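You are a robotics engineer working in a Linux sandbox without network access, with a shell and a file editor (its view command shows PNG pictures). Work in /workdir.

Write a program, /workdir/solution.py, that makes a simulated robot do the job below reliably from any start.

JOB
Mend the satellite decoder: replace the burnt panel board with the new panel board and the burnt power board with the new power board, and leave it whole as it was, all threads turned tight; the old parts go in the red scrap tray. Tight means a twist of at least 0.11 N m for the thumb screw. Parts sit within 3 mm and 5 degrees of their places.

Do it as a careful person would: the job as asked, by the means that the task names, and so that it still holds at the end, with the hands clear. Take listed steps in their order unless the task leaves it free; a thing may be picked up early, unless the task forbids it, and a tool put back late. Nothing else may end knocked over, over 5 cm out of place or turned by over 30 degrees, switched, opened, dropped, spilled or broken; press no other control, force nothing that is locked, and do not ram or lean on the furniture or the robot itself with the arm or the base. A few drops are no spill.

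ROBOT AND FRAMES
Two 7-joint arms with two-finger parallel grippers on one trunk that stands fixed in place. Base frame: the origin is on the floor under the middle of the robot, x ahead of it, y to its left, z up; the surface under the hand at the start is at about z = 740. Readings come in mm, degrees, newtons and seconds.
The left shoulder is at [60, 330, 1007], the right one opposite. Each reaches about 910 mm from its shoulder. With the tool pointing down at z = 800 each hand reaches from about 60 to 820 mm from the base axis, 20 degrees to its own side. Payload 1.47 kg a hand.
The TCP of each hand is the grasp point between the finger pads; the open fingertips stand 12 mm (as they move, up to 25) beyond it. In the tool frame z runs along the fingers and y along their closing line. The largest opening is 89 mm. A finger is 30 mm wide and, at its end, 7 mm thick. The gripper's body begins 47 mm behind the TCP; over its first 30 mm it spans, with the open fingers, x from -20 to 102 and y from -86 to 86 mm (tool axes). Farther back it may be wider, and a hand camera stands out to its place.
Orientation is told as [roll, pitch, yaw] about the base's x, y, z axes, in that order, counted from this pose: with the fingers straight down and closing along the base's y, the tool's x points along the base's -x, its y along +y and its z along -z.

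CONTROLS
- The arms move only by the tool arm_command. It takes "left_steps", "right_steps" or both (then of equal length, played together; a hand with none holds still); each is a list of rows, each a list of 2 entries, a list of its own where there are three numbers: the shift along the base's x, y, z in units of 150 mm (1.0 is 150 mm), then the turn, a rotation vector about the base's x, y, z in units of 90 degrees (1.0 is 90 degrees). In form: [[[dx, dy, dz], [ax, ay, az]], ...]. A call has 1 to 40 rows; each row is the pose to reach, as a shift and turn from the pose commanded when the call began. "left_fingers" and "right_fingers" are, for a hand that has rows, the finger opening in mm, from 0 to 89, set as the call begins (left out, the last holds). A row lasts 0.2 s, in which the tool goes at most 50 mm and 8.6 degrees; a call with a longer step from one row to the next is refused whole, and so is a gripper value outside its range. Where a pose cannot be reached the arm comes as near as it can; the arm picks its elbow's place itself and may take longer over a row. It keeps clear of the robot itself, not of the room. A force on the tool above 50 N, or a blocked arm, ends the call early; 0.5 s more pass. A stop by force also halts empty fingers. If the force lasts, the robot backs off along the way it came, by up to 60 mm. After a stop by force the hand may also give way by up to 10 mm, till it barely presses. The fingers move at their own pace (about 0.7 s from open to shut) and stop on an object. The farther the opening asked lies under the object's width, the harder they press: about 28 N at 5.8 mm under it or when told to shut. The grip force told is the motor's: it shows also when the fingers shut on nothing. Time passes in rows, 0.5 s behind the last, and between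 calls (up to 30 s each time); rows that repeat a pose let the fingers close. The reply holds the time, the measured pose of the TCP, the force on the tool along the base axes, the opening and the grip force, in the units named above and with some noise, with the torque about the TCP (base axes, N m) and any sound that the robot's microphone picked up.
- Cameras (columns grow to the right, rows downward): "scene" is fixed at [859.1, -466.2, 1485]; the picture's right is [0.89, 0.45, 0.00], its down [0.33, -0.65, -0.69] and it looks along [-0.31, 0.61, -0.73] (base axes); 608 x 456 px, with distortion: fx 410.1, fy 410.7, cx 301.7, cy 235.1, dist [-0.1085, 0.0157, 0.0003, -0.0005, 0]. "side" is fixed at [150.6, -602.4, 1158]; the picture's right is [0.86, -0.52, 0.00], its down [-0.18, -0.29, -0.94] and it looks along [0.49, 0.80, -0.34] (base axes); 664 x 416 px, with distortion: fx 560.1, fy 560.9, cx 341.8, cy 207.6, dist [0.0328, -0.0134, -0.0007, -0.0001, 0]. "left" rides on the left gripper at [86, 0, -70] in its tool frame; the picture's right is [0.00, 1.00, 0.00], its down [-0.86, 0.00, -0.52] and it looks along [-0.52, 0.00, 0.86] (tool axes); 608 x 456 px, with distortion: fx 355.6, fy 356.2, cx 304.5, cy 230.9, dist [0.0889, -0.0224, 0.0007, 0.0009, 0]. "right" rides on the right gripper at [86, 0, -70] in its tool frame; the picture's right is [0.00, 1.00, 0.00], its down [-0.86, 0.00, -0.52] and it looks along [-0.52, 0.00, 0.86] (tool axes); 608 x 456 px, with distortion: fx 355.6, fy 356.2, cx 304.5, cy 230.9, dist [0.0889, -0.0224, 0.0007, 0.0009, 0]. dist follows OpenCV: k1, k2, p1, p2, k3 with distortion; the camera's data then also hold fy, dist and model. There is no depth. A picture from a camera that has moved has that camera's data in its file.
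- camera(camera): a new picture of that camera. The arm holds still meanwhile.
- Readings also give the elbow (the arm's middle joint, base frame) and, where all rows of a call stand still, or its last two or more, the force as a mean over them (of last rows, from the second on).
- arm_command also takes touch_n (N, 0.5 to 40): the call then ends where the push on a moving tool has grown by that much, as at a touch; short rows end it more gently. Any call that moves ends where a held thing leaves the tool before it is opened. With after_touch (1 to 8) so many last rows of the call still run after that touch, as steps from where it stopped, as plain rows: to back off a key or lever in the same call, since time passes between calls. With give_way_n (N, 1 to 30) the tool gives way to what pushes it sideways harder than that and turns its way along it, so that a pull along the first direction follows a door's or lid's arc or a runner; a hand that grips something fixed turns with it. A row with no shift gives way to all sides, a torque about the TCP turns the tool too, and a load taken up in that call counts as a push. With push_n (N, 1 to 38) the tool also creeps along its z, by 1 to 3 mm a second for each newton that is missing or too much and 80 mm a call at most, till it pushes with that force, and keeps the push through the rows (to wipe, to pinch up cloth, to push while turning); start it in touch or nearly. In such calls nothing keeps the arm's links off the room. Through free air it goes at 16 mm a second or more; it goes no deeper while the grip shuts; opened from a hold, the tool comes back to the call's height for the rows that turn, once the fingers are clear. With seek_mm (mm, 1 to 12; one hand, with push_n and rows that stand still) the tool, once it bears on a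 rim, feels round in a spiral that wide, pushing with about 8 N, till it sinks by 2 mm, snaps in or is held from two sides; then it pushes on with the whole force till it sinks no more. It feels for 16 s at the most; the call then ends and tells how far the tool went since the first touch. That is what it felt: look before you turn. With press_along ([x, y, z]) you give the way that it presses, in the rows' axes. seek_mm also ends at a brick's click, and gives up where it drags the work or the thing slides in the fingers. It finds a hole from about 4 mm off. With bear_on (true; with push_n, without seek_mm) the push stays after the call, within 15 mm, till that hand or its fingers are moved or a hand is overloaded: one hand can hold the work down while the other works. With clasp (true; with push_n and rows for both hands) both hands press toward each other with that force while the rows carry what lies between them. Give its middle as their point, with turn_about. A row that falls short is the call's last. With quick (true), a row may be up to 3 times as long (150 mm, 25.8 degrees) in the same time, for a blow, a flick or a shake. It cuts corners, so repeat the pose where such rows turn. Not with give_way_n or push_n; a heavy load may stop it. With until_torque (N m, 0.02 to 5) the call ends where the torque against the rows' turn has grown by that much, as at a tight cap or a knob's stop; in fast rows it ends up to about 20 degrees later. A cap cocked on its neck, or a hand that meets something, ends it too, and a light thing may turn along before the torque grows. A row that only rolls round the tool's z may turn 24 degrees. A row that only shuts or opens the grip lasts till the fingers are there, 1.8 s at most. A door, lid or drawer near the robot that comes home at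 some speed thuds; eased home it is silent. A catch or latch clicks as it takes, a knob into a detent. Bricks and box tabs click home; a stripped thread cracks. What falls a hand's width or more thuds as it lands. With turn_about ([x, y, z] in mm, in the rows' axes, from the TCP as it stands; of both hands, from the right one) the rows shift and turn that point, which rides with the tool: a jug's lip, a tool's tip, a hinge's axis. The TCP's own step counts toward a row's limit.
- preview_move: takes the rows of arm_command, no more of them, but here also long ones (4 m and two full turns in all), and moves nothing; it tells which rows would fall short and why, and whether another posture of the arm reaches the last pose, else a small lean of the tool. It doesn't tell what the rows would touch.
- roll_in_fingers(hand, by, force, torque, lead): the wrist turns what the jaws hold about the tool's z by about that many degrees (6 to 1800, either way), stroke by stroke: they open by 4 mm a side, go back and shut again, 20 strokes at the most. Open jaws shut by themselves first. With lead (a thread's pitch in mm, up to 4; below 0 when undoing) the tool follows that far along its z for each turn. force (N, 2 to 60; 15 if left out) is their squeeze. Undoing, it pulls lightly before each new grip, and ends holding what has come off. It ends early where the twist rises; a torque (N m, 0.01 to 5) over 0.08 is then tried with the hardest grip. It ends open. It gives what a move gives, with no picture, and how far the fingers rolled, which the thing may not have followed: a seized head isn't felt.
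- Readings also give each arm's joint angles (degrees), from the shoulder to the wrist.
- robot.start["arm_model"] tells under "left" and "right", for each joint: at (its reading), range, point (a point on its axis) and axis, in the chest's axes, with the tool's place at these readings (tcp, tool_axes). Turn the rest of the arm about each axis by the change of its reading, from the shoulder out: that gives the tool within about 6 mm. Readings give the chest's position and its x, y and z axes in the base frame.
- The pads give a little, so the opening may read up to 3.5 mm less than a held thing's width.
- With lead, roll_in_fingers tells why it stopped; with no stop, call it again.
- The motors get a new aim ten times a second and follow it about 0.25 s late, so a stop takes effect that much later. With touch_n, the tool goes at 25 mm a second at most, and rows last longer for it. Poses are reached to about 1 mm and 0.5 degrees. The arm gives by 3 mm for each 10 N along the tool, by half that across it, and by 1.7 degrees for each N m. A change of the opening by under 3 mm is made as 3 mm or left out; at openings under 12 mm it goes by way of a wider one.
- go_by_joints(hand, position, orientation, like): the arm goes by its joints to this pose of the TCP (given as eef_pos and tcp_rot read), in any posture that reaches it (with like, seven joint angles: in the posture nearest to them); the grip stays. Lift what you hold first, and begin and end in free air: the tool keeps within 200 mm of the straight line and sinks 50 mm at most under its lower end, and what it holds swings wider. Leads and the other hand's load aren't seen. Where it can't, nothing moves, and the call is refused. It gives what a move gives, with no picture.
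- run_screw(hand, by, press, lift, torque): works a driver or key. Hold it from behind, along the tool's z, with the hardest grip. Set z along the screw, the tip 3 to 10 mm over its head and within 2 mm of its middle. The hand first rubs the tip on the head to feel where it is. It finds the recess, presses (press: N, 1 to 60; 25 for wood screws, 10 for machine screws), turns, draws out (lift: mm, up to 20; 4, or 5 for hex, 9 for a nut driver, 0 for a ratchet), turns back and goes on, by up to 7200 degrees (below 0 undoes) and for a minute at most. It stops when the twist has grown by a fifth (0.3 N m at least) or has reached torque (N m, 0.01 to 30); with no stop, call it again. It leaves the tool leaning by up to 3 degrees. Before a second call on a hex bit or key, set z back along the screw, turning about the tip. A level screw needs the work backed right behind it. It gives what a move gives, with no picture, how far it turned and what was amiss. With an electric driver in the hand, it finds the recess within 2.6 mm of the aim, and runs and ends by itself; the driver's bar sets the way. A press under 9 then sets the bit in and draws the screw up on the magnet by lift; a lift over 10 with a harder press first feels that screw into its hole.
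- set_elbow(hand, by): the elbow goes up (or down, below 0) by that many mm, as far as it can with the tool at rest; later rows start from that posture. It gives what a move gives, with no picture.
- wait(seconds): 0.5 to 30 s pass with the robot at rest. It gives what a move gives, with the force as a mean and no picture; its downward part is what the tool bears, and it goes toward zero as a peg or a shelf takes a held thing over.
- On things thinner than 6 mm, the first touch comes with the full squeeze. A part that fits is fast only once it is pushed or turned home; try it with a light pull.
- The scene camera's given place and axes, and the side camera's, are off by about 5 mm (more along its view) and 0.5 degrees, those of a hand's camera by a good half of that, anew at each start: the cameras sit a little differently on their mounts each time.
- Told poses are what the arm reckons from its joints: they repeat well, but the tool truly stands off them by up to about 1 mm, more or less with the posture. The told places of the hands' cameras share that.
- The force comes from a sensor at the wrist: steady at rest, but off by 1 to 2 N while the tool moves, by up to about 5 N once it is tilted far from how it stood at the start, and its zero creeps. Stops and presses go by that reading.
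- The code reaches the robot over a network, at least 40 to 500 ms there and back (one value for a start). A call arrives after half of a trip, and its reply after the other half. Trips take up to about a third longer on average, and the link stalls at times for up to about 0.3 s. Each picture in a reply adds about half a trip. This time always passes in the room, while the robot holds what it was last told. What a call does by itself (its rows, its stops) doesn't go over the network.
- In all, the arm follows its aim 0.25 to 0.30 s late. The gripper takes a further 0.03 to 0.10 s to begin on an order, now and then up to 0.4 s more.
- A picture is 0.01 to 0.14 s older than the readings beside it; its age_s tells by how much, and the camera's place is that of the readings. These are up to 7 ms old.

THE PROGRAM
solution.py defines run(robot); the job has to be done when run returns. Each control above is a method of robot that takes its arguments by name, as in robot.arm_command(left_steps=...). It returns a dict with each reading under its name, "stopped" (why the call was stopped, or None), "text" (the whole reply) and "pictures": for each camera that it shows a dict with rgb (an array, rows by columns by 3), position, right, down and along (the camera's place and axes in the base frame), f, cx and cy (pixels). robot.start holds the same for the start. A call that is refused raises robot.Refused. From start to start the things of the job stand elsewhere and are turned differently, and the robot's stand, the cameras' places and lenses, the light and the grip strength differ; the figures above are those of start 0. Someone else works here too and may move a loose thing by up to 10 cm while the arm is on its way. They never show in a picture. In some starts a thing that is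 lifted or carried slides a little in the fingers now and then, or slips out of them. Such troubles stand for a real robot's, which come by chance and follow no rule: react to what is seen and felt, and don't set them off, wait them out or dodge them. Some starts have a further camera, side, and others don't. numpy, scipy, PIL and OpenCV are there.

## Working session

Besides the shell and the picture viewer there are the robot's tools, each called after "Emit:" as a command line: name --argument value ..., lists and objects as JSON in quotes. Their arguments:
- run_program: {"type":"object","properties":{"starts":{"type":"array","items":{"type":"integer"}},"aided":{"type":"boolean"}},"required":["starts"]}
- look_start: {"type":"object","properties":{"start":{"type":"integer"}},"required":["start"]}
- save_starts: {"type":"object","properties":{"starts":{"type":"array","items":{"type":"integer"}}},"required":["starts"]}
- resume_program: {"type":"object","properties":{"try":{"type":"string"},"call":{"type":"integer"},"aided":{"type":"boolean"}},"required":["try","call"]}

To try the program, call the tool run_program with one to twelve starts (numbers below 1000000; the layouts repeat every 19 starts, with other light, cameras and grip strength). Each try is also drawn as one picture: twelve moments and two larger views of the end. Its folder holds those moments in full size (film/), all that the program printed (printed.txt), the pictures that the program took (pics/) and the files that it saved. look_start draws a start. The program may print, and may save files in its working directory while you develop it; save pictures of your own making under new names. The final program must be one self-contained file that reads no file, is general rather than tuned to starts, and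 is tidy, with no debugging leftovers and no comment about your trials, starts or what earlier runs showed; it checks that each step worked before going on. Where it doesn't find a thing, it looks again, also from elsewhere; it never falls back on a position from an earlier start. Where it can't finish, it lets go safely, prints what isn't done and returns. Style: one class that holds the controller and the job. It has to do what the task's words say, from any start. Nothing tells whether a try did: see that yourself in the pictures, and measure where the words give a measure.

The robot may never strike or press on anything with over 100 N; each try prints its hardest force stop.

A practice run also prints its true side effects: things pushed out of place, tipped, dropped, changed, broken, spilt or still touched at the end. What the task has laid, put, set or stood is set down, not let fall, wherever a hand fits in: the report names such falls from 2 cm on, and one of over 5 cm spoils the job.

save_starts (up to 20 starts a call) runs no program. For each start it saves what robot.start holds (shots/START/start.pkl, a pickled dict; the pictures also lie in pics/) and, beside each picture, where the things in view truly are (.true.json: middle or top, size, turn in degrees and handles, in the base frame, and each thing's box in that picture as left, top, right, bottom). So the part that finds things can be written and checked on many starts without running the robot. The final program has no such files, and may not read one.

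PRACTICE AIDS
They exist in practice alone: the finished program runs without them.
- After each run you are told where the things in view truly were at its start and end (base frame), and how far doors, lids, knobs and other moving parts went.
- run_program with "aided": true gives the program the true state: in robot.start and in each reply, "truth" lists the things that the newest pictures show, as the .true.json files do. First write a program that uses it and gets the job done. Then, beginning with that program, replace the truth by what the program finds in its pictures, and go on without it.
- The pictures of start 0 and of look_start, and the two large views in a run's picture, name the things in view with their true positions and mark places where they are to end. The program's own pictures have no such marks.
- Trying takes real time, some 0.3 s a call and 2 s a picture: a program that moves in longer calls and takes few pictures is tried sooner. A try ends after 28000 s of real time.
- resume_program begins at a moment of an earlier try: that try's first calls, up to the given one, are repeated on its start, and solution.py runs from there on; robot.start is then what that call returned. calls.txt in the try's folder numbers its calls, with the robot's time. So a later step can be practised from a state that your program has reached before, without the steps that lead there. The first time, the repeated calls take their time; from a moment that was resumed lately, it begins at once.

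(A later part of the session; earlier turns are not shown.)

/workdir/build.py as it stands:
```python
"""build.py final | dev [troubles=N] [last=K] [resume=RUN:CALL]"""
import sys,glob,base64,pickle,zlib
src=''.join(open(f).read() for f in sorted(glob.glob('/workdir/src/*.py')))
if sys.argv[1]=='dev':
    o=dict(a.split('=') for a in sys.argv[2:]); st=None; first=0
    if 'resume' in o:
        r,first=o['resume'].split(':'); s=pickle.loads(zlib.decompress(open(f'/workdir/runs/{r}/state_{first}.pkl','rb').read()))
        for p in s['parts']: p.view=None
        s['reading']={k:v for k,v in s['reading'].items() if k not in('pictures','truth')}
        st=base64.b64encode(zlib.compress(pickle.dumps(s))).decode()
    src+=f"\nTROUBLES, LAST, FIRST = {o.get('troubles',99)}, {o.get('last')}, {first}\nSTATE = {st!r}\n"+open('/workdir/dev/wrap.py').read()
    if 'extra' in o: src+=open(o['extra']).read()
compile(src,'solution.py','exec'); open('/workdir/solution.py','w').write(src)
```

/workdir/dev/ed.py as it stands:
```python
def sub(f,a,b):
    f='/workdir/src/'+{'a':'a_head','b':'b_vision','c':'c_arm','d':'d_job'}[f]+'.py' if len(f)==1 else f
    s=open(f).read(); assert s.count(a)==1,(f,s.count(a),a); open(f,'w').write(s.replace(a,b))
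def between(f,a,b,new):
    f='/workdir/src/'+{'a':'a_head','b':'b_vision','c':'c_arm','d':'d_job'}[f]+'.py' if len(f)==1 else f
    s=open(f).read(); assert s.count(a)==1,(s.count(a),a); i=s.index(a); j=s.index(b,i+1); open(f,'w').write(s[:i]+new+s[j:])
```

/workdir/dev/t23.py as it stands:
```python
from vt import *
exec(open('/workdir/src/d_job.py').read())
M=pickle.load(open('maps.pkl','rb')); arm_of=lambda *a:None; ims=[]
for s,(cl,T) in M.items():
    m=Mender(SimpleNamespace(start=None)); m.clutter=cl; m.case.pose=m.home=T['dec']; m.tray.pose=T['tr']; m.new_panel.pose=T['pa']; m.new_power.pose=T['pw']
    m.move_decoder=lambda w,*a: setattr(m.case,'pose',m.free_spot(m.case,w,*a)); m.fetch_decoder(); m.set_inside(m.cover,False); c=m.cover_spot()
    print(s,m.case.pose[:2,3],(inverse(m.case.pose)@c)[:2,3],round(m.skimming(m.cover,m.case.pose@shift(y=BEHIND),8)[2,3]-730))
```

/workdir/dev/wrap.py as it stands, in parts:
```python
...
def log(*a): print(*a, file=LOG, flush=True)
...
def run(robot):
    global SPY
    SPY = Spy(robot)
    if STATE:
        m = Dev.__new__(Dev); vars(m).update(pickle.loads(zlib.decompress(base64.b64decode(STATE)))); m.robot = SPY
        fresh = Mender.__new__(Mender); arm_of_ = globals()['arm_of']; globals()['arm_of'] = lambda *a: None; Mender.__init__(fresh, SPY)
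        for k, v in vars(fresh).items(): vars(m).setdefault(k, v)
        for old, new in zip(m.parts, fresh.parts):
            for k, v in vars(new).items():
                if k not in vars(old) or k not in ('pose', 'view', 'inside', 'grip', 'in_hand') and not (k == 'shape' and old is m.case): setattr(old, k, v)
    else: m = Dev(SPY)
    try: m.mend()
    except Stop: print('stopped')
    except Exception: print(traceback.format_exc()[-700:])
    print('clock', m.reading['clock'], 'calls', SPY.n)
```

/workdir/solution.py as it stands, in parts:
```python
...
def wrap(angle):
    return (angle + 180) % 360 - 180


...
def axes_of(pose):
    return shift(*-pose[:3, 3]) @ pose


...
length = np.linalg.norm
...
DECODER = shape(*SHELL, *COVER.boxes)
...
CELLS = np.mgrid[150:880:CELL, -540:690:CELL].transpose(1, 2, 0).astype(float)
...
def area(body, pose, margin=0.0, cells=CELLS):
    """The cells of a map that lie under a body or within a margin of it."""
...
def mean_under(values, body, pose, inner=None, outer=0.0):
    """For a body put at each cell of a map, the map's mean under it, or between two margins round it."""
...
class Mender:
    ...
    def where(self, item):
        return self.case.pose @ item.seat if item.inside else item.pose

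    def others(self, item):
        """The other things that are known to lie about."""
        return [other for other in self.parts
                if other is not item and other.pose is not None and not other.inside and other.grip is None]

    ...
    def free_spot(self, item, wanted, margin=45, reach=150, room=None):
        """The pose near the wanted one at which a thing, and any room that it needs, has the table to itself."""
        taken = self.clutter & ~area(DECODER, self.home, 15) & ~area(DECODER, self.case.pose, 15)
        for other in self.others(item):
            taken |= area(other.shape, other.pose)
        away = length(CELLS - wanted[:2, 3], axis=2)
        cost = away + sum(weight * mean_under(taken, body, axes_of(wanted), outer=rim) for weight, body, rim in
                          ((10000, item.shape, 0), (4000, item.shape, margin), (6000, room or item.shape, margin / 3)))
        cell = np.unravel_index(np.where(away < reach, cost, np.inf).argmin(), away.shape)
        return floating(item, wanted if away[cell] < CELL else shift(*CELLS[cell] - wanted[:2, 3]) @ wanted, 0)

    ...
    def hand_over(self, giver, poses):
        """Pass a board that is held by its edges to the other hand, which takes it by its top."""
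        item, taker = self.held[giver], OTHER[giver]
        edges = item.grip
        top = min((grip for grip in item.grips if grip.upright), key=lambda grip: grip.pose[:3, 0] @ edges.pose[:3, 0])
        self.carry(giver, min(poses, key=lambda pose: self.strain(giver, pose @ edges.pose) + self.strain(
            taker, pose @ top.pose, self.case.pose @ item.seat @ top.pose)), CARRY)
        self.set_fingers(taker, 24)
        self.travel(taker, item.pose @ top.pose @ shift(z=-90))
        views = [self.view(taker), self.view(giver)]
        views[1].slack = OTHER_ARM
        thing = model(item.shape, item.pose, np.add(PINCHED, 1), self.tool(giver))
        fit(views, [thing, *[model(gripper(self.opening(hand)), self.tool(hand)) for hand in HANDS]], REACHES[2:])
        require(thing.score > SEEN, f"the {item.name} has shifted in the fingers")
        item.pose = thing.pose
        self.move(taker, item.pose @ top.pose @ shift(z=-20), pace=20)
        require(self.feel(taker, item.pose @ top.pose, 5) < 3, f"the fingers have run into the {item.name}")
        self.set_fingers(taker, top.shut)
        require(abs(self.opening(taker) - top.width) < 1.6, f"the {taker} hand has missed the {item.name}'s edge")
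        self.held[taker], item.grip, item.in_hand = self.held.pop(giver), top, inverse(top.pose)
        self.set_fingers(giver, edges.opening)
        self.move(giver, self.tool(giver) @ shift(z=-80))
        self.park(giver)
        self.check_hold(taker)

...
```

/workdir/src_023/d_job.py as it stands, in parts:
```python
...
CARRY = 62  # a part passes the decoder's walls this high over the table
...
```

```bash
cd /workdir && python -c "import pyflakes" ; cat > /tmp/e9.py <<'E'
import sys; sys.path.insert(0,'/workdir/dev')
from ed import *
sub('d','@ top.pose)), CARRY)','@ top.pose)))')
between('d','        taken = self.clutter &','        cell = np.unravel_index(np.where(away','''        taken = ndimage.binary_opening(self.clutter & ~area(DECODER, self.home, 15) & ~area(DECODER, self.case.pose, 15))
        for other in self.others(item):
            taken |= area(other.shape, other.pose)
        away = length(CELLS - wanted[:2, 3], axis=2)
        under, around, beside = (mean_under(taken, body, axes_of(wanted), outer=rim)
                                 for body, rim in ((item.shape, 3), (item.shape, margin), (room or item.shape, 10)))
        cost = away + 1e5 * under + 4000 * around + 130 * (beside > 0.001)
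''')
sub('/workdir/dev/wrap.py','print(traceback.format_exc()[-700:])','log(traceback.format_exc()); print(traceback.format_exc()[-120:])')
sub('/workdir/build.py',"compile(src,'solution.py','exec');","""import dis,builtins
code=compile(src,'solution.py','exec'); G={}; import os; cwd=os.getcwd(); os.chdir('/tmp'); exec(code,G); os.chdir(cwd)
def walk(c):
    for i in dis.get_instructions(c):
        if i.opname=='LOAD_GLOBAL' and i.argval not in G and not hasattr(builtins,i.argval) and i.argval!='SPY': raise SystemExit(f'UNDEFINED {i.argval} in {c.co_name}')
    for k in c.co_consts:
        if hasattr(k,'co_code'): walk(k)
walk(code); import re
for n in set(re.findall(r'self\\.(\\w+)\\(',src)):
    if not hasattr(G['Mender'],n): raise SystemExit('UNDEFINED self.'+n)
pass;""")
E
python /tmp/e9.py; (cd dev; python t23.py | tr '\n' ';'); dev/slips 027; python build.py dev troubles=6
```

```text
0 [420. -21.] [-108.  222.] 37;1 [450. -20.] [  0. 175.] 26;2 [450. -27.] [  0. 175.] 26;3 [390. -84.] [ -0. 175.] 26;4 [450.  18.] [ -3. 174.] 26;5 [450. -20.] [  0. 175.] 26;6 [450. -69.] [-39. 174.] 37;7 [450. -20.] [  0. 175.] 26;8 [450. -20.] [-44. 174.] 37;9 [450. -20.] [  0. 175.] 26;10 [450. -20.] [  0. 175.] 26;11 [450.  18.] [ -3. 174.] 26;12 [450.  18.] [ -3. 174.] 26;13 [450.  21.] [ -3. 174.] 26;14 [426. -21.] [  0. 171.] 26;15 [450. -20.] [  0. 175.] 26;16 [450. -20.] [  0. 175.] 26;17 [450. -20.] [  0. 175.] 26;18 [450. -20.] [  0. 175.] 26;== 027_start20
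===== take the cover off 41
90 t245 slide_cover>move r 449.4 -21.1 829.3 | 0 0 -90 
91 t247 slide_cover>move r 501.8 -21.1 829.0 | 0 0 -90 stopped in row 5 
 T vented cover [(468, -23, 774, -90, 1)]
 T thumb screw [(526, 75, 790, -54, 1), (525, -120, 790, -50, 1)]
===== take the cover off 41
90 t245 slide_cover>move r 449.4 -21.1 829.3 | 0 0 -90 
!!!!! 91 RuntimeError('stopped in row 5 ')
== 027_start22
===== take the cover off 41
90 t253 slide_cover>move r 399.3 -89.3 829.8 | 0 0 -90 
91 t255 slide_cover>move r 455.1 -90.8 829.0 | 0 0 -90 stopped in row 5 
 T vented cover [(420, -91, 774, -90, 1)]
 T thumb screw [(477, 7, 790, -55, 1), (477, -189, 790, -49, 1)]
===== take the cover off 41
90 t253 slide_cover>move r 399.3 -89.3 829.8 | 0 0 -90 
!!!!! 91 RuntimeError('stopped in row 5 ')Traceback (most recent call last):
  File "<string>", line 1, in <module>
    import pyflakes
ModuleNotFoundError: No module named 'pyflakes'
```

Emit:
run_program --starts '[12,19,20,22,25,34,33,27]' --aided true

```text
start 12: the program ran to its end; ended at 840 s after 366 calls; force stops 0; side effects: none; picture: runs/028_start12/film.png
truly, at the start (base frame, mm): decoder base middle [656.0, 67.0, 763.0], turned -81.0 degrees; new power board middle [724.0, 311.0, 752.0], turned -109.0 degrees; new panel board middle [630.0, 520.0, 744.0], turned 80.0 degrees; vented cover middle [657.0, 67.0, 774.0], turned -81.0 degrees; thumb screw middle [698.0, 173.0, 789.0], turned -81.0 degrees; thumb screw middle [728.0, -21.0, 789.0], turned -81.0 degrees; red scrap tray top [700.0, -210.0, 744.0], turned -90.0 degrees
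truly, at the end (base frame, mm): decoder base middle [655.0, 65.0, 763.0], turned -81.0 degrees; new power board middle [664.0, 122.0, 766.0], turned -81.0 degrees; new panel board middle [605.0, 56.0, 765.0], turned 99.0 degrees; vented cover middle [657.0, 65.0, 774.0], turned -81.0 degrees; thumb screw middle [698.0, 170.0, 789.0], turned -82.0 degrees; thumb screw middle [727.0, -24.0, 789.0], turned -74.0 degrees; burnt panel board middle [657.0, -190.0, 748.0], turned -94.0 degrees; burnt power board middle [730.0, -259.0, 756.0], turned -90.0 degrees; red scrap tray top [700.0, -210.0, 744.0], turned -90.0 degrees; control board middle [440.0, -595.0, 756.0], turned -90.0 degrees
Trying to fit the new panel board: the right hand has no proper hold of the new panel board
The decoder is mended.
clock 840.1 calls 366

start 19: the program ran to its end; ended at 840 s after 334 calls; force stops 0; side effects: none; picture: runs/028_start19/film.png
truly, at the start (base frame, mm): decoder base middle [670.0, 196.0, 763.0], turned -86.0 degrees; new power board middle [433.0, 212.0, 752.0], turned 124.0 degrees; new panel board middle [549.0, 444.0, 744.0], turned 152.0 degrees; vented cover middle [670.0, 196.0, 774.0], turned -86.0 degrees; thumb screw middle [721.0, 297.0, 789.0], turned -86.0 degrees; thumb screw middle [733.0, 101.0, 789.0], turned -86.0 degrees; red scrap tray top [653.0, -124.0, 744.0], turned -168.0 degrees; scrap tray middle [653.0, -124.0, 754.0], turned -168.0 degrees
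truly, at the end (base frame, mm): decoder base middle [668.0, 196.0, 763.0], turned -86.0 degrees; new power board middle [681.0, 251.0, 766.0], turned -86.0 degrees; new panel board middle [617.0, 192.0, 765.0], turned -86.0 degrees; vented cover middle [669.0, 196.0, 774.0], turned -86.0 degrees; thumb screw middle [719.0, 297.0, 789.0], turned -82.0 degrees; thumb screw middle [732.0, 102.0, 789.0], turned -81.0 degrees; burnt panel board middle [643.0, -178.0, 748.0], turned 11.0 degrees; burnt power board middle [628.0, -99.0, 756.0], turned -169.0 degrees; red scrap tray top [653.0, -124.0, 744.0], turned -168.0 degrees
The decoder is mended.
clock 840.1 calls 334

start 20: the program ran to its end; ended at 829 s after 343 calls; force stops 0; side effects: none; picture: runs/028_start20/film.png
truly, at the start (base frame, mm): decoder base middle [468.0, 36.0, 763.0], turned -84.0 degrees; new power board middle [624.0, 410.0, 752.0], turned -3.0 degrees; new panel board middle [628.0, 250.0, 744.0], turned -86.0 degrees; vented cover middle [468.0, 36.0, 774.0], turned -84.0 degrees; thumb screw middle [514.0, 139.0, 789.0], turned -84.0 degrees; thumb screw middle [535.0, -55.0, 789.0], turned -84.0 degrees; red scrap tray top [650.0, -260.0, 744.0], turned -90.0 degrees
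truly, at the end (base frame, mm): decoder base middle [467.0, 35.0, 763.0], turned -84.0 degrees; new power board middle [478.0, 91.0, 766.0], turned -84.0 degrees; new panel board middle [416.0, 30.0, 765.0], turned -84.0 degrees; vented cover middle [469.0, 36.0, 774.0], turned -84.0 degrees; thumb screw middle [514.0, 139.0, 789.0], turned -77.0 degrees; thumb screw middle [535.0, -56.0, 789.0], turned -81.0 degrees; burnt panel board middle [600.0, -281.0, 748.0], turned -91.0 degrees; burnt power board middle [680.0, -241.0, 756.0], turned -90.0 degrees; red scrap tray top [650.0, -260.0, 744.0], turned -90.0 degrees; scrap tray middle [650.0, -260.0, 754.0], turned -90.0 degrees; control board middle [390.0, -645.0, 756.0], turned -90.0 degrees
Trying to bring the decoder within reach of both hands: stopped in row 3 (left hand): the held thing left the tool; the commanded pose is now the measured one
The decoder is mended.
clock 828.7 calls 343

start 22: the program ran to its end; ended at 513 s after 209 calls; force stops 0; side effects: none; picture: runs/028_start22/film.png
truly, at the start (base frame, mm): decoder base middle [556.0, -96.0, 763.0], turned -20.0 degrees; new power board middle [669.0, 104.0, 752.0], turned -152.0 degrees; new panel board middle [554.0, 94.0, 744.0], turned -135.0 degrees; vented cover middle [557.0, -96.0, 774.0], turned -20.0 degrees; thumb screw middle [484.0, -9.0, 789.0], turned -20.0 degrees; thumb screw middle [668.0, -76.0, 789.0], turned -20.0 degrees; red scrap tray top [700.0, -360.0, 744.0], turned -90.0 degrees; scrap tray middle [700.0, -360.0, 754.0], turned -90.0 degrees
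truly, at the end (base frame, mm): decoder base middle [391.0, -79.0, 763.0], turned -90.0 degrees; new power board middle [669.0, 104.0, 752.0], turned -152.0 degrees; new panel board middle [369.0, -46.0, 763.0], turned -83.0 degrees; vented cover middle [567.0, -80.0, 764.0], turned -90.0 degrees; link plug middle [482.0, -254.0, 745.0], turned -91.0 degrees; thumb screw middle [624.0, 18.0, 779.0], turned -52.0 degrees; thumb screw middle [623.0, -178.0, 779.0], turned -50.0 degrees; burnt panel board middle [656.0, -340.0, 748.0], turned -91.0 degrees; burnt power board middle [409.0, -23.0, 766.0], turned -90.0 degrees; red scrap tray top [700.0, -360.0, 744.0], turned -90.0 degrees; scrap tray middle [700.0, -360.0, 754.0], turned -90.0 degrees
Trying to fit the new panel board: the right hand has no proper hold of the new panel board
Trying to fit the new panel board: something is in the way of the fingers at the new panel board
Trying to fit the new panel board: something is in the way of the fingers at the new panel board
Trying to fit the new panel board: something is in the way of the fingers at the new panel board
Trying to fit the new panel board: something is in the way of the fingers at the new panel board
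Not done: fit the new panel board; put the link plug back; put the burnt power board in the tray; fit the new power board; put the cover back; tighten thumb screw 1; tighten thumb screw 2; put the decoder back where it stood; draw the hands clear
clock 512.5 calls 209

start 25: the program ran to its end; ended at 871 s after 328 calls; force stops 0; side effects: none; picture: runs/028_start25/film.png
truly, at the start (base frame, mm): decoder base middle [638.0, -5.0, 763.0], turned -77.0 degrees; new power board middle [419.0, 126.0, 752.0], turned 32.0 degrees; new panel board middle [613.0, 257.0, 744.0], turned 57.0 degrees; vented cover middle [638.0, -5.0, 774.0], turned -77.0 degrees; thumb screw middle [671.0, 104.0, 789.0], turned -77.0 degrees; thumb screw middle [716.0, -87.0, 789.0], turned -77.0 degrees; red scrap tray top [650.0, -260.0, 744.0], turned -90.0 degrees; scrap tray middle [650.0, -260.0, 754.0], turned -90.0 degrees
truly, at the end (base frame, mm): decoder base middle [637.0, -5.0, 763.0], turned -77.0 degrees; new power board middle [641.0, 52.0, 766.0], turned -77.0 degrees; new panel board middle [587.0, -17.0, 765.0], turned -77.0 degrees; vented cover middle [638.0, -5.0, 774.0], turned -77.0 degrees; thumb screw middle [670.0, 103.0, 789.0], turned -76.0 degrees; thumb screw middle [715.0, -87.0, 789.0], turned -77.0 degrees; burnt panel board middle [602.0, -282.0, 748.0], turned -91.0 degrees; burnt power board middle [681.0, -241.0, 756.0], turned -90.0 degrees; red scrap tray top [650.0, -260.0, 744.0], turned -90.0 degrees; scrap tray middle [650.0, -260.0, 754.0], turned -90.0 degrees; control board middle [390.0, -645.0, 756.0], turned -90.0 degrees
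The decoder is mended.
clock 870.5 calls 328

start 34: the program ran to its end; ended at 939 s after 396 calls; force stops 0; side effects: none; picture: runs/028_start34/film.png
truly, at the start (base frame, mm): decoder base middle [588.0, 8.0, 763.0], turned -85.0 degrees; new power board middle [644.0, 185.0, 752.0], turned 11.0 degrees; new panel board middle [493.0, 323.0, 748.0], turned -170.0 degrees; vented cover middle [589.0, 9.0, 774.0], turned -85.0 degrees; thumb screw middle [638.0, 111.0, 789.0], turned -85.0 degrees; thumb screw middle [654.0, -85.0, 789.0], turned -85.0 degrees; red scrap tray top [650.0, -260.0, 744.0], turned -90.0 degrees; scrap tray middle [650.0, -260.0, 754.0], turned -90.0 degrees
truly, at the end (base frame, mm): decoder base middle [590.0, 8.0, 763.0], turned -86.0 degrees; new power board middle [603.0, 64.0, 766.0], turned -86.0 degrees; new panel board middle [538.0, 5.0, 765.0], turned -86.0 degrees; vented cover middle [591.0, 8.0, 774.0], turned -86.0 degrees; thumb screw middle [640.0, 110.0, 789.0], turned -83.0 degrees; thumb screw middle [654.0, -85.0, 789.0], turned -77.0 degrees; burnt panel board middle [606.0, -281.0, 748.0], turned -90.0 degrees; burnt power board middle [681.0, -280.0, 756.0], turned -90.0 degrees; red scrap tray top [650.0, -260.0, 744.0], turned -90.0 degrees; scrap tray middle [650.0, -260.0, 754.0], turned -90.0 degrees; control board middle [390.0, -645.0, 756.0], turned -90.0 degrees
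Trying to put the cover back: the decoder is not where it was
Trying to put the cover back: the decoder is not where it was
The decoder is mended.
clock 939.4 calls 396

start 33: the program ran to its end; ended at 775 s after 395 calls; force stops 0; side effects: none; picture: runs/028_start33/film.png
truly, at the start (base frame, mm): decoder base middle [575.0, 34.0, 763.0], turned -76.0 degrees; new power board middle [506.0, 463.0, 752.0], turned 149.0 degrees; new panel board middle [366.0, 250.0, 744.0], turned 64.0 degrees; vented cover middle [576.0, 34.0, 774.0], turned -76.0 degrees; thumb screw middle [607.0, 143.0, 789.0], turned -76.0 degrees; thumb screw middle [655.0, -47.0, 789.0], turned -76.0 degrees; red scrap tray top [650.0, -260.0, 744.0], turned -90.0 degrees; scrap tray middle [650.0, -260.0, 754.0], turned -90.0 degrees
truly, at the end (base frame, mm): decoder base middle [349.0, -48.0, 763.0], turned -31.0 degrees; new power board middle [312.0, -5.0, 766.0], turned -31.0 degrees; new panel board middle [322.0, -91.0, 765.0], turned -31.0 degrees; vented cover middle [464.0, 99.0, 764.0], turned -37.0 degrees; link plug middle [365.0, -98.0, 773.0], turned -31.0 degrees; thumb screw middle [420.0, 203.0, 779.0], turned -2.0 degrees; thumb screw middle [576.0, 84.0, 779.0], turned 4.0 degrees; burnt panel board middle [603.0, -242.0, 748.0], turned -91.0 degrees; burnt power board middle [680.0, -280.0, 756.0], turned -91.0 degrees; red scrap tray top [650.0, -260.0, 744.0], turned -90.0 degrees; scrap tray middle [650.0, -260.0, 754.0], turned -90.0 degrees; control board middle [390.0, -645.0, 756.0], turned -90.0 degrees
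Trying to put the cover back: the decoder is not where it was
Trying to put the cover back: the decoder is not where it was
Trying to put the cover back: the decoder is not where it was
Trying to put the cover back: the decoder is not where it was
Trying to put the cover back: the decoder is not where it was
Not done: put the cover back; tighten thumb screw 1; tighten thumb screw 2; put the decoder back where it stood; draw the hands clear
clock 774.6 calls 395

start 27: the program ran to its end; ended at 774 s after 331 calls; force stops 0; side effects: none; picture: runs/028_start27/film.png
truly, at the start (base frame, mm): decoder base middle [621.0, 140.0, 763.0], turned -124.0 degrees; new power board middle [423.0, 183.0, 752.0], turned 113.0 degrees; new panel board middle [679.0, 433.0, 744.0], turned 68.0 degrees; vented cover middle [622.0, 140.0, 774.0], turned -124.0 degrees; thumb screw middle [724.0, 190.0, 789.0], turned -124.0 degrees; thumb screw middle [615.0, 27.0, 789.0], turned -124.0 degrees; red scrap tray top [650.0, -210.0, 744.0], turned -90.0 degrees; scrap tray middle [650.0, -210.0, 754.0], turned -90.0 degrees
truly, at the end (base frame, mm): decoder base middle [622.0, 141.0, 763.0], turned -124.0 degrees; new power board middle [667.0, 177.0, 766.0], turned -124.0 degrees; new panel board middle [580.0, 169.0, 765.0], turned -124.0 degrees; vented cover middle [624.0, 140.0, 774.0], turned -124.0 degrees; thumb screw middle [725.0, 190.0, 789.0], turned -120.0 degrees; thumb screw middle [615.0, 28.0, 789.0], turned -113.0 degrees; burnt panel board middle [602.0, -192.0, 748.0], turned -90.0 degrees; burnt power board middle [681.0, -261.0, 756.0], turned -89.0 degrees; red scrap tray top [650.0, -210.0, 744.0], turned -90.0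 degrees; control board middle [390.0, -595.0, 756.0], turned -90.0 degrees; scrap tray middle [650.0, -210.0, 754.0], turned -90.0 degrees; fence unit panel middle [565.0, -650.0, 766.0], turned -90.0 degrees
The decoder is mended.
clock 773.5 calls 331
```

```bash
cd /workdir && wc -l src/*.py && cat src/a_head.py
```

```text
  226 src/a_head.py
  301 src/b_vision.py
   59 src/c_arm.py
  656 src/d_job.py
 1242 total
"""Mend the satellite decoder: open it, change its two burnt boards and close it again.

Lengths are in mm, angles in degrees, forces in newtons. A pose is a 4 x 4 matrix.
"""
from itertools import product
from types import SimpleNamespace

import cv2
import numpy as np
from scipy import ndimage
from scipy.spatial.transform import Rotation

TABLE = 740.0
TABLE_EDGE = 230  # the table is sure to reach this near to the robot
HANDS = ("left", "right")
OTHER = {"left": "right", "right": "left"}
SIDE = {"left": 1, "right": -1}


# ---------------------------------------------------------------- poses

def shift(x=0.0, y=0.0, z=0.0):
    pose = np.eye(4)
    pose[:3, 3] = x, y, z
    return pose


def turn(x=0.0, y=0.0, z=0.0):
    """The turn by a rotation vector."""
    pose = np.eye(4)
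    pose[:3, :3] = cv2.Rodrigues(np.radians([x, y, z]).astype(float))[0]
    return pose


def turn_of(pose):
    return Rotation.from_matrix(pose[:3, :3]).as_rotvec(degrees=True)


def yaw_of(pose):
    return np.degrees(np.arctan2(pose[1, 0], pose[0, 0]))


def wrap(angle):
    return (angle + 180) % 360 - 180


def apply(pose, points):
    return np.asarray(points, float) @ pose[:3, :3].T + pose[:3, 3]


def unit(vectors):
    return vectors / np.linalg.norm(vectors, axis=-1, keepdims=True)


def on_table(x, y, yaw):
    return shift(x, y, TABLE) @ turn(z=yaw)


def axes_of(pose):
    return shift(*-pose[:3, 3]) @ pose


def at_least(height, pose):
    return shift(z=max(height - pose[2, 3], 0)) @ pose


def close(a, b, distance, angle):
    return length(a[:3, 3] - b[:3, 3]) < distance and length(turn_of(inverse(a) @ b)) < angle


def poses_between(start, goal, pace):
    """Poses on a straight line to the goal, turning about the vertical and tilting at even rates."""
    way, change = (goal - start)[:3, 3], axes_of(goal @ inverse(start))
    yaw = wrap(2 * np.degrees(np.arctan2(*Rotation.from_matrix(change[:3, :3]).as_quat()[2:])))
    tilt = turn_of(turn(z=-yaw) @ change)
    count = int(max(length(way) / pace, length([yaw, *tilt]) / 8)) + 1
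    return [shift(*start[:3, 3] + k * way) @ turn(z=k * yaw) @ turn(*k * tilt) @ axes_of(start)
            for k in np.arange(1, count + 1) / count]


def require(condition, complaint):
    if not condition:
        raise RuntimeError(complaint)


inverse = np.linalg.inv
length = np.linalg.norm
DOWN = turn(y=180)


# ---------------------------------------------------------------- the parts

# Colour of each surface, and how sure it is to be brighter (+) or darker (-) than its neighbours.
# "any" hides what is behind it and is not measured itself.
PAINTS = {
    "table": ((196, 172, 120), 0.03),
    "grey": ((86, 88, 90), 0.0),
    "green": ((45, 110, 50), 0.0),
    "yellow": ((170, 140, 45), 0.0),
    "blue": ((45, 70, 140), 0.0),
    "red": ((165, 50, 42), 0.0),
    "brown": ((75, 58, 45), -0.4),
    "white": ((190, 188, 180), 0.3),
    "dark": ((40, 40, 40), -0.5),
    "slot": ((40, 41, 42), -0.5),
    "any": ((90, 90, 90), 0.0),
}
PAINT = {name: index for index, name in enumerate(PAINTS)}


def shape(*boxes):
    """A body made of boxes (paint, x0, x1, y0, y1, z0, z1), with points along its edges."""
    low = np.array([np.minimum(box[1::2], box[2::2]) for box in boxes], float)
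    high = np.array([np.maximum(box[1::2], box[2::2]) for box in boxes], float)
    paint = np.array([PAINT[box[0]] for box in boxes])
    corners = np.array([list(product(*zip(a, b))) for a, b in zip(low, high)])
    rows = []
    for k, axis in product(np.flatnonzero(paint != PAINT["any"]), range(3)):
        size, way = high[k, axis] - low[k, axis], np.eye(3)[axis]
        count = 1 if paint[k] == PAINT["slot"] else int(np.clip(size / 2.5, 3, 2.5 * size ** 0.5))
        for corner in corners[k][corners[k][:, axis] == low[k, axis]]:
            rows += [(*corner + way * size * (n + 1) / (count + 1), *way, size) for n in range(count)]
    rows = np.reshape(rows, (-1, 7))
    return SimpleNamespace(boxes=boxes, low=low, high=high, paint=paint, corners=corners,
                           points=rows[:, :3], ways=rows[:, 3:6], sizes=rows[:, 6])


def both_sides(paint, x0, x1, *rest):
    return (paint, x0, x1, *rest), (paint, -x0, -x1, *rest)


# The decoder's frame: the origin lies on the table under the vent, y points to the screws' side.
SHELL = (("grey", -109.7, 109.7, -71, 69.7, 3, 5),
         *both_sides("grey", 108, 110, -71, 69.7, 3, 24),
         ("grey", -109.7, 109.7, 67.3, 69.8, 3, 44.4),
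         ("grey", -113.6, 113.6, -75.3, -70.9, 4, 47),
         ("any", -118, 118, -79, 74, 0, 4.9))
BASE = shape(*SHELL,
             *both_sides("any", 91, 105, 52, 66, 5, 45),
             *both_sides("grey", 56, 66.5, -51, -41, 5, 29),
             ("green", -3.5, 91.5, -30.5, 54.5, 8.6, 10.1),
             ("white", 28.3, 71.7, 24.3, 49.7, 20.1, 20.2),
             ("white", 27.9, 52.1, -26, -16, 30.7, 30.8))
COVER = shape(("grey", -114, 114, -69.7, 73.9, 45, 47),
              *both_sides("grey", 112, 114, -69.7, 73.9, 10, 47),
              ("grey", -50, 50, -20, 20, 47, 59),
              *[("slot", x - 1.15, x + 1.15, -14.15, 14.15, 59, 59.1) for x in range(-42, 43, 6)],
              *both_sides("any", 88, 108, 49, 69, 47, 66))
DECODER = shape(*SHELL, *COVER.boxes)
PANEL = shape(("green", -62.5, 62.5, -0.8, 0.8, -14, 14),
              ("any", -30, 6, -7.8, -0.8, -8, 8),
              ("any", 9, 52, -7, -0.8, -6, 6))
CAPACITORS = ((-26, 9.3), (-19.2, -15.2), (23.5, -3), (22.3, -15.7))
POWER = shape(("yellow", -35, 35, -22.5, 22.5, 0, 1.6),
              ("dark", -11.7, 11.9, -7.7, 7.7, 1.6, 23.6),
              ("any", -8.5, 8.5, -11.5, 11.5, 4, 21),
              *[("any", x - 4, x + 4, y - 4, y + 4, 1.6, 13.6) for x, y in CAPACITORS])
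PLUG = shape(("blue", -12, 12, -6, 6, 9, 20.6),
             ("blue", -12, 12, -30, -6, 18.6, 20.6),
             ("blue", -12, 12, -30, -19.5, 13, 20.6),
             ("any", -10, 10, -1.5, 1.5, 0, 9))
TRAY = shape(("red", -99.6, 99.6, -69.6, 69.6, 0, 27.8))
TRAY_FLOOR = shape(("red", -88, 88, -58, 58, 0, 4))
SCREWS = ((-98, 59), (98, 59))
SCREW_TOP = 61


def repainted(body, paint, place=(0, 0, 0)):
    """The boxes of a body in one paint, moved to a place."""
    return [(paint, *np.add(box[1:], np.repeat(place, 2))) for box in body.boxes]


def grips_from_above(height, yaw, width, opening, y=0.0):
    """The two ways of holding a part with which it can be put in its place."""
    return [SimpleNamespace(pose=shift(0, y, height) @ turn(z=yaw + half) @ DOWN, width=width, opening=opening,
                            shut=0, upright=True) for half in (0, 180)]


def part(name, body, grips=(), seat=(0, 0, 0), entry=0, rests=(np.eye(4),), marks=(), mark_size=1, level=False):
    """A thing of the job.

    seat: its place in the decoder. entry: how far above that it first can touch.
    rests: the ways it can lie. marks: spots of strong contrast that tell its two ends apart.
    level: whether it is sure to stand flat on the table.
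    """
    return SimpleNamespace(name=name, shape=body, paint=body.boxes[0][0], grips=grips, seat=shift(*seat),
                           entry=entry, rests=rests, marks=np.reshape(marks, (-1, 3)), mark_size=mark_size,
                           level=level, pose=None, view=None, inside=False, grip=None, in_hand=None)


def panel_board(name, paint):
    by_the_edges = [SimpleNamespace(pose=turn(z=face) @ turn(y=end) @ shift(x, 19) @ turn(x=90), width=28.2,
                                    opening=42, shut=23, upright=False)
                    for face, end, x in product((0, 180), (0, 180), (45, 55))]
    pads = ((5.1, -6.2), (55.2, -1.4), (46.5, -1.3), (40, -8), (35.4, 7.3), (35.8, -7.4), (-5.8, -1.5), (-39.5, 3.7))
    return part(name, shape(repainted(PANEL, paint)[0], *PANEL.boxes[1:]),
                grips_from_above(33.5, 0, 2.6, 13) + by_the_edges, (0, -46, 25.8), 18,
                (turn(x=90), turn(x=-90), np.eye(4)), [(x, 0.8, z) for x, z in pads], 2)


def power_board(name, paint):
    return part(name, shape(repainted(POWER, paint)[0], *POWER.boxes[1:]), grips_from_above(39, 90, 24, 36),
                (-55, 18.2, 15.2), 6, marks=[(-19.2, -15.2, 4), (-19.2, -15.2, 9), (-26, -7.3, 3)], mark_size=3.5)


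def vented(name, body):
    return part(name, body, grips_from_above(73, 0, 40, 64), (0, 0.8, 0), 7,
                marks=[(-94, 55, 50), (94, 55, 50)], mark_size=7, level=body is DECODER)


def link_plug():
    return part("link plug", PLUG, grips_from_above(36, 90, 24, 36, y=-2), (39.8, -21, 22.5), 8.5, [turn(x=21)])


def corners_of(item, pose):
    return apply(pose, item.shape.corners.reshape(-1, 3))


def middle_of(item, pose):
    corners = corners_of(item, pose)
    return (corners.min(0) + corners.max(0)) / 2


def floating(item, pose, height):
    """The pose, moved up or down till the item's lowest point is that high over the table."""
    return shift(z=TABLE + height - corners_of(item, pose)[:, 2].min()) @ pose
```

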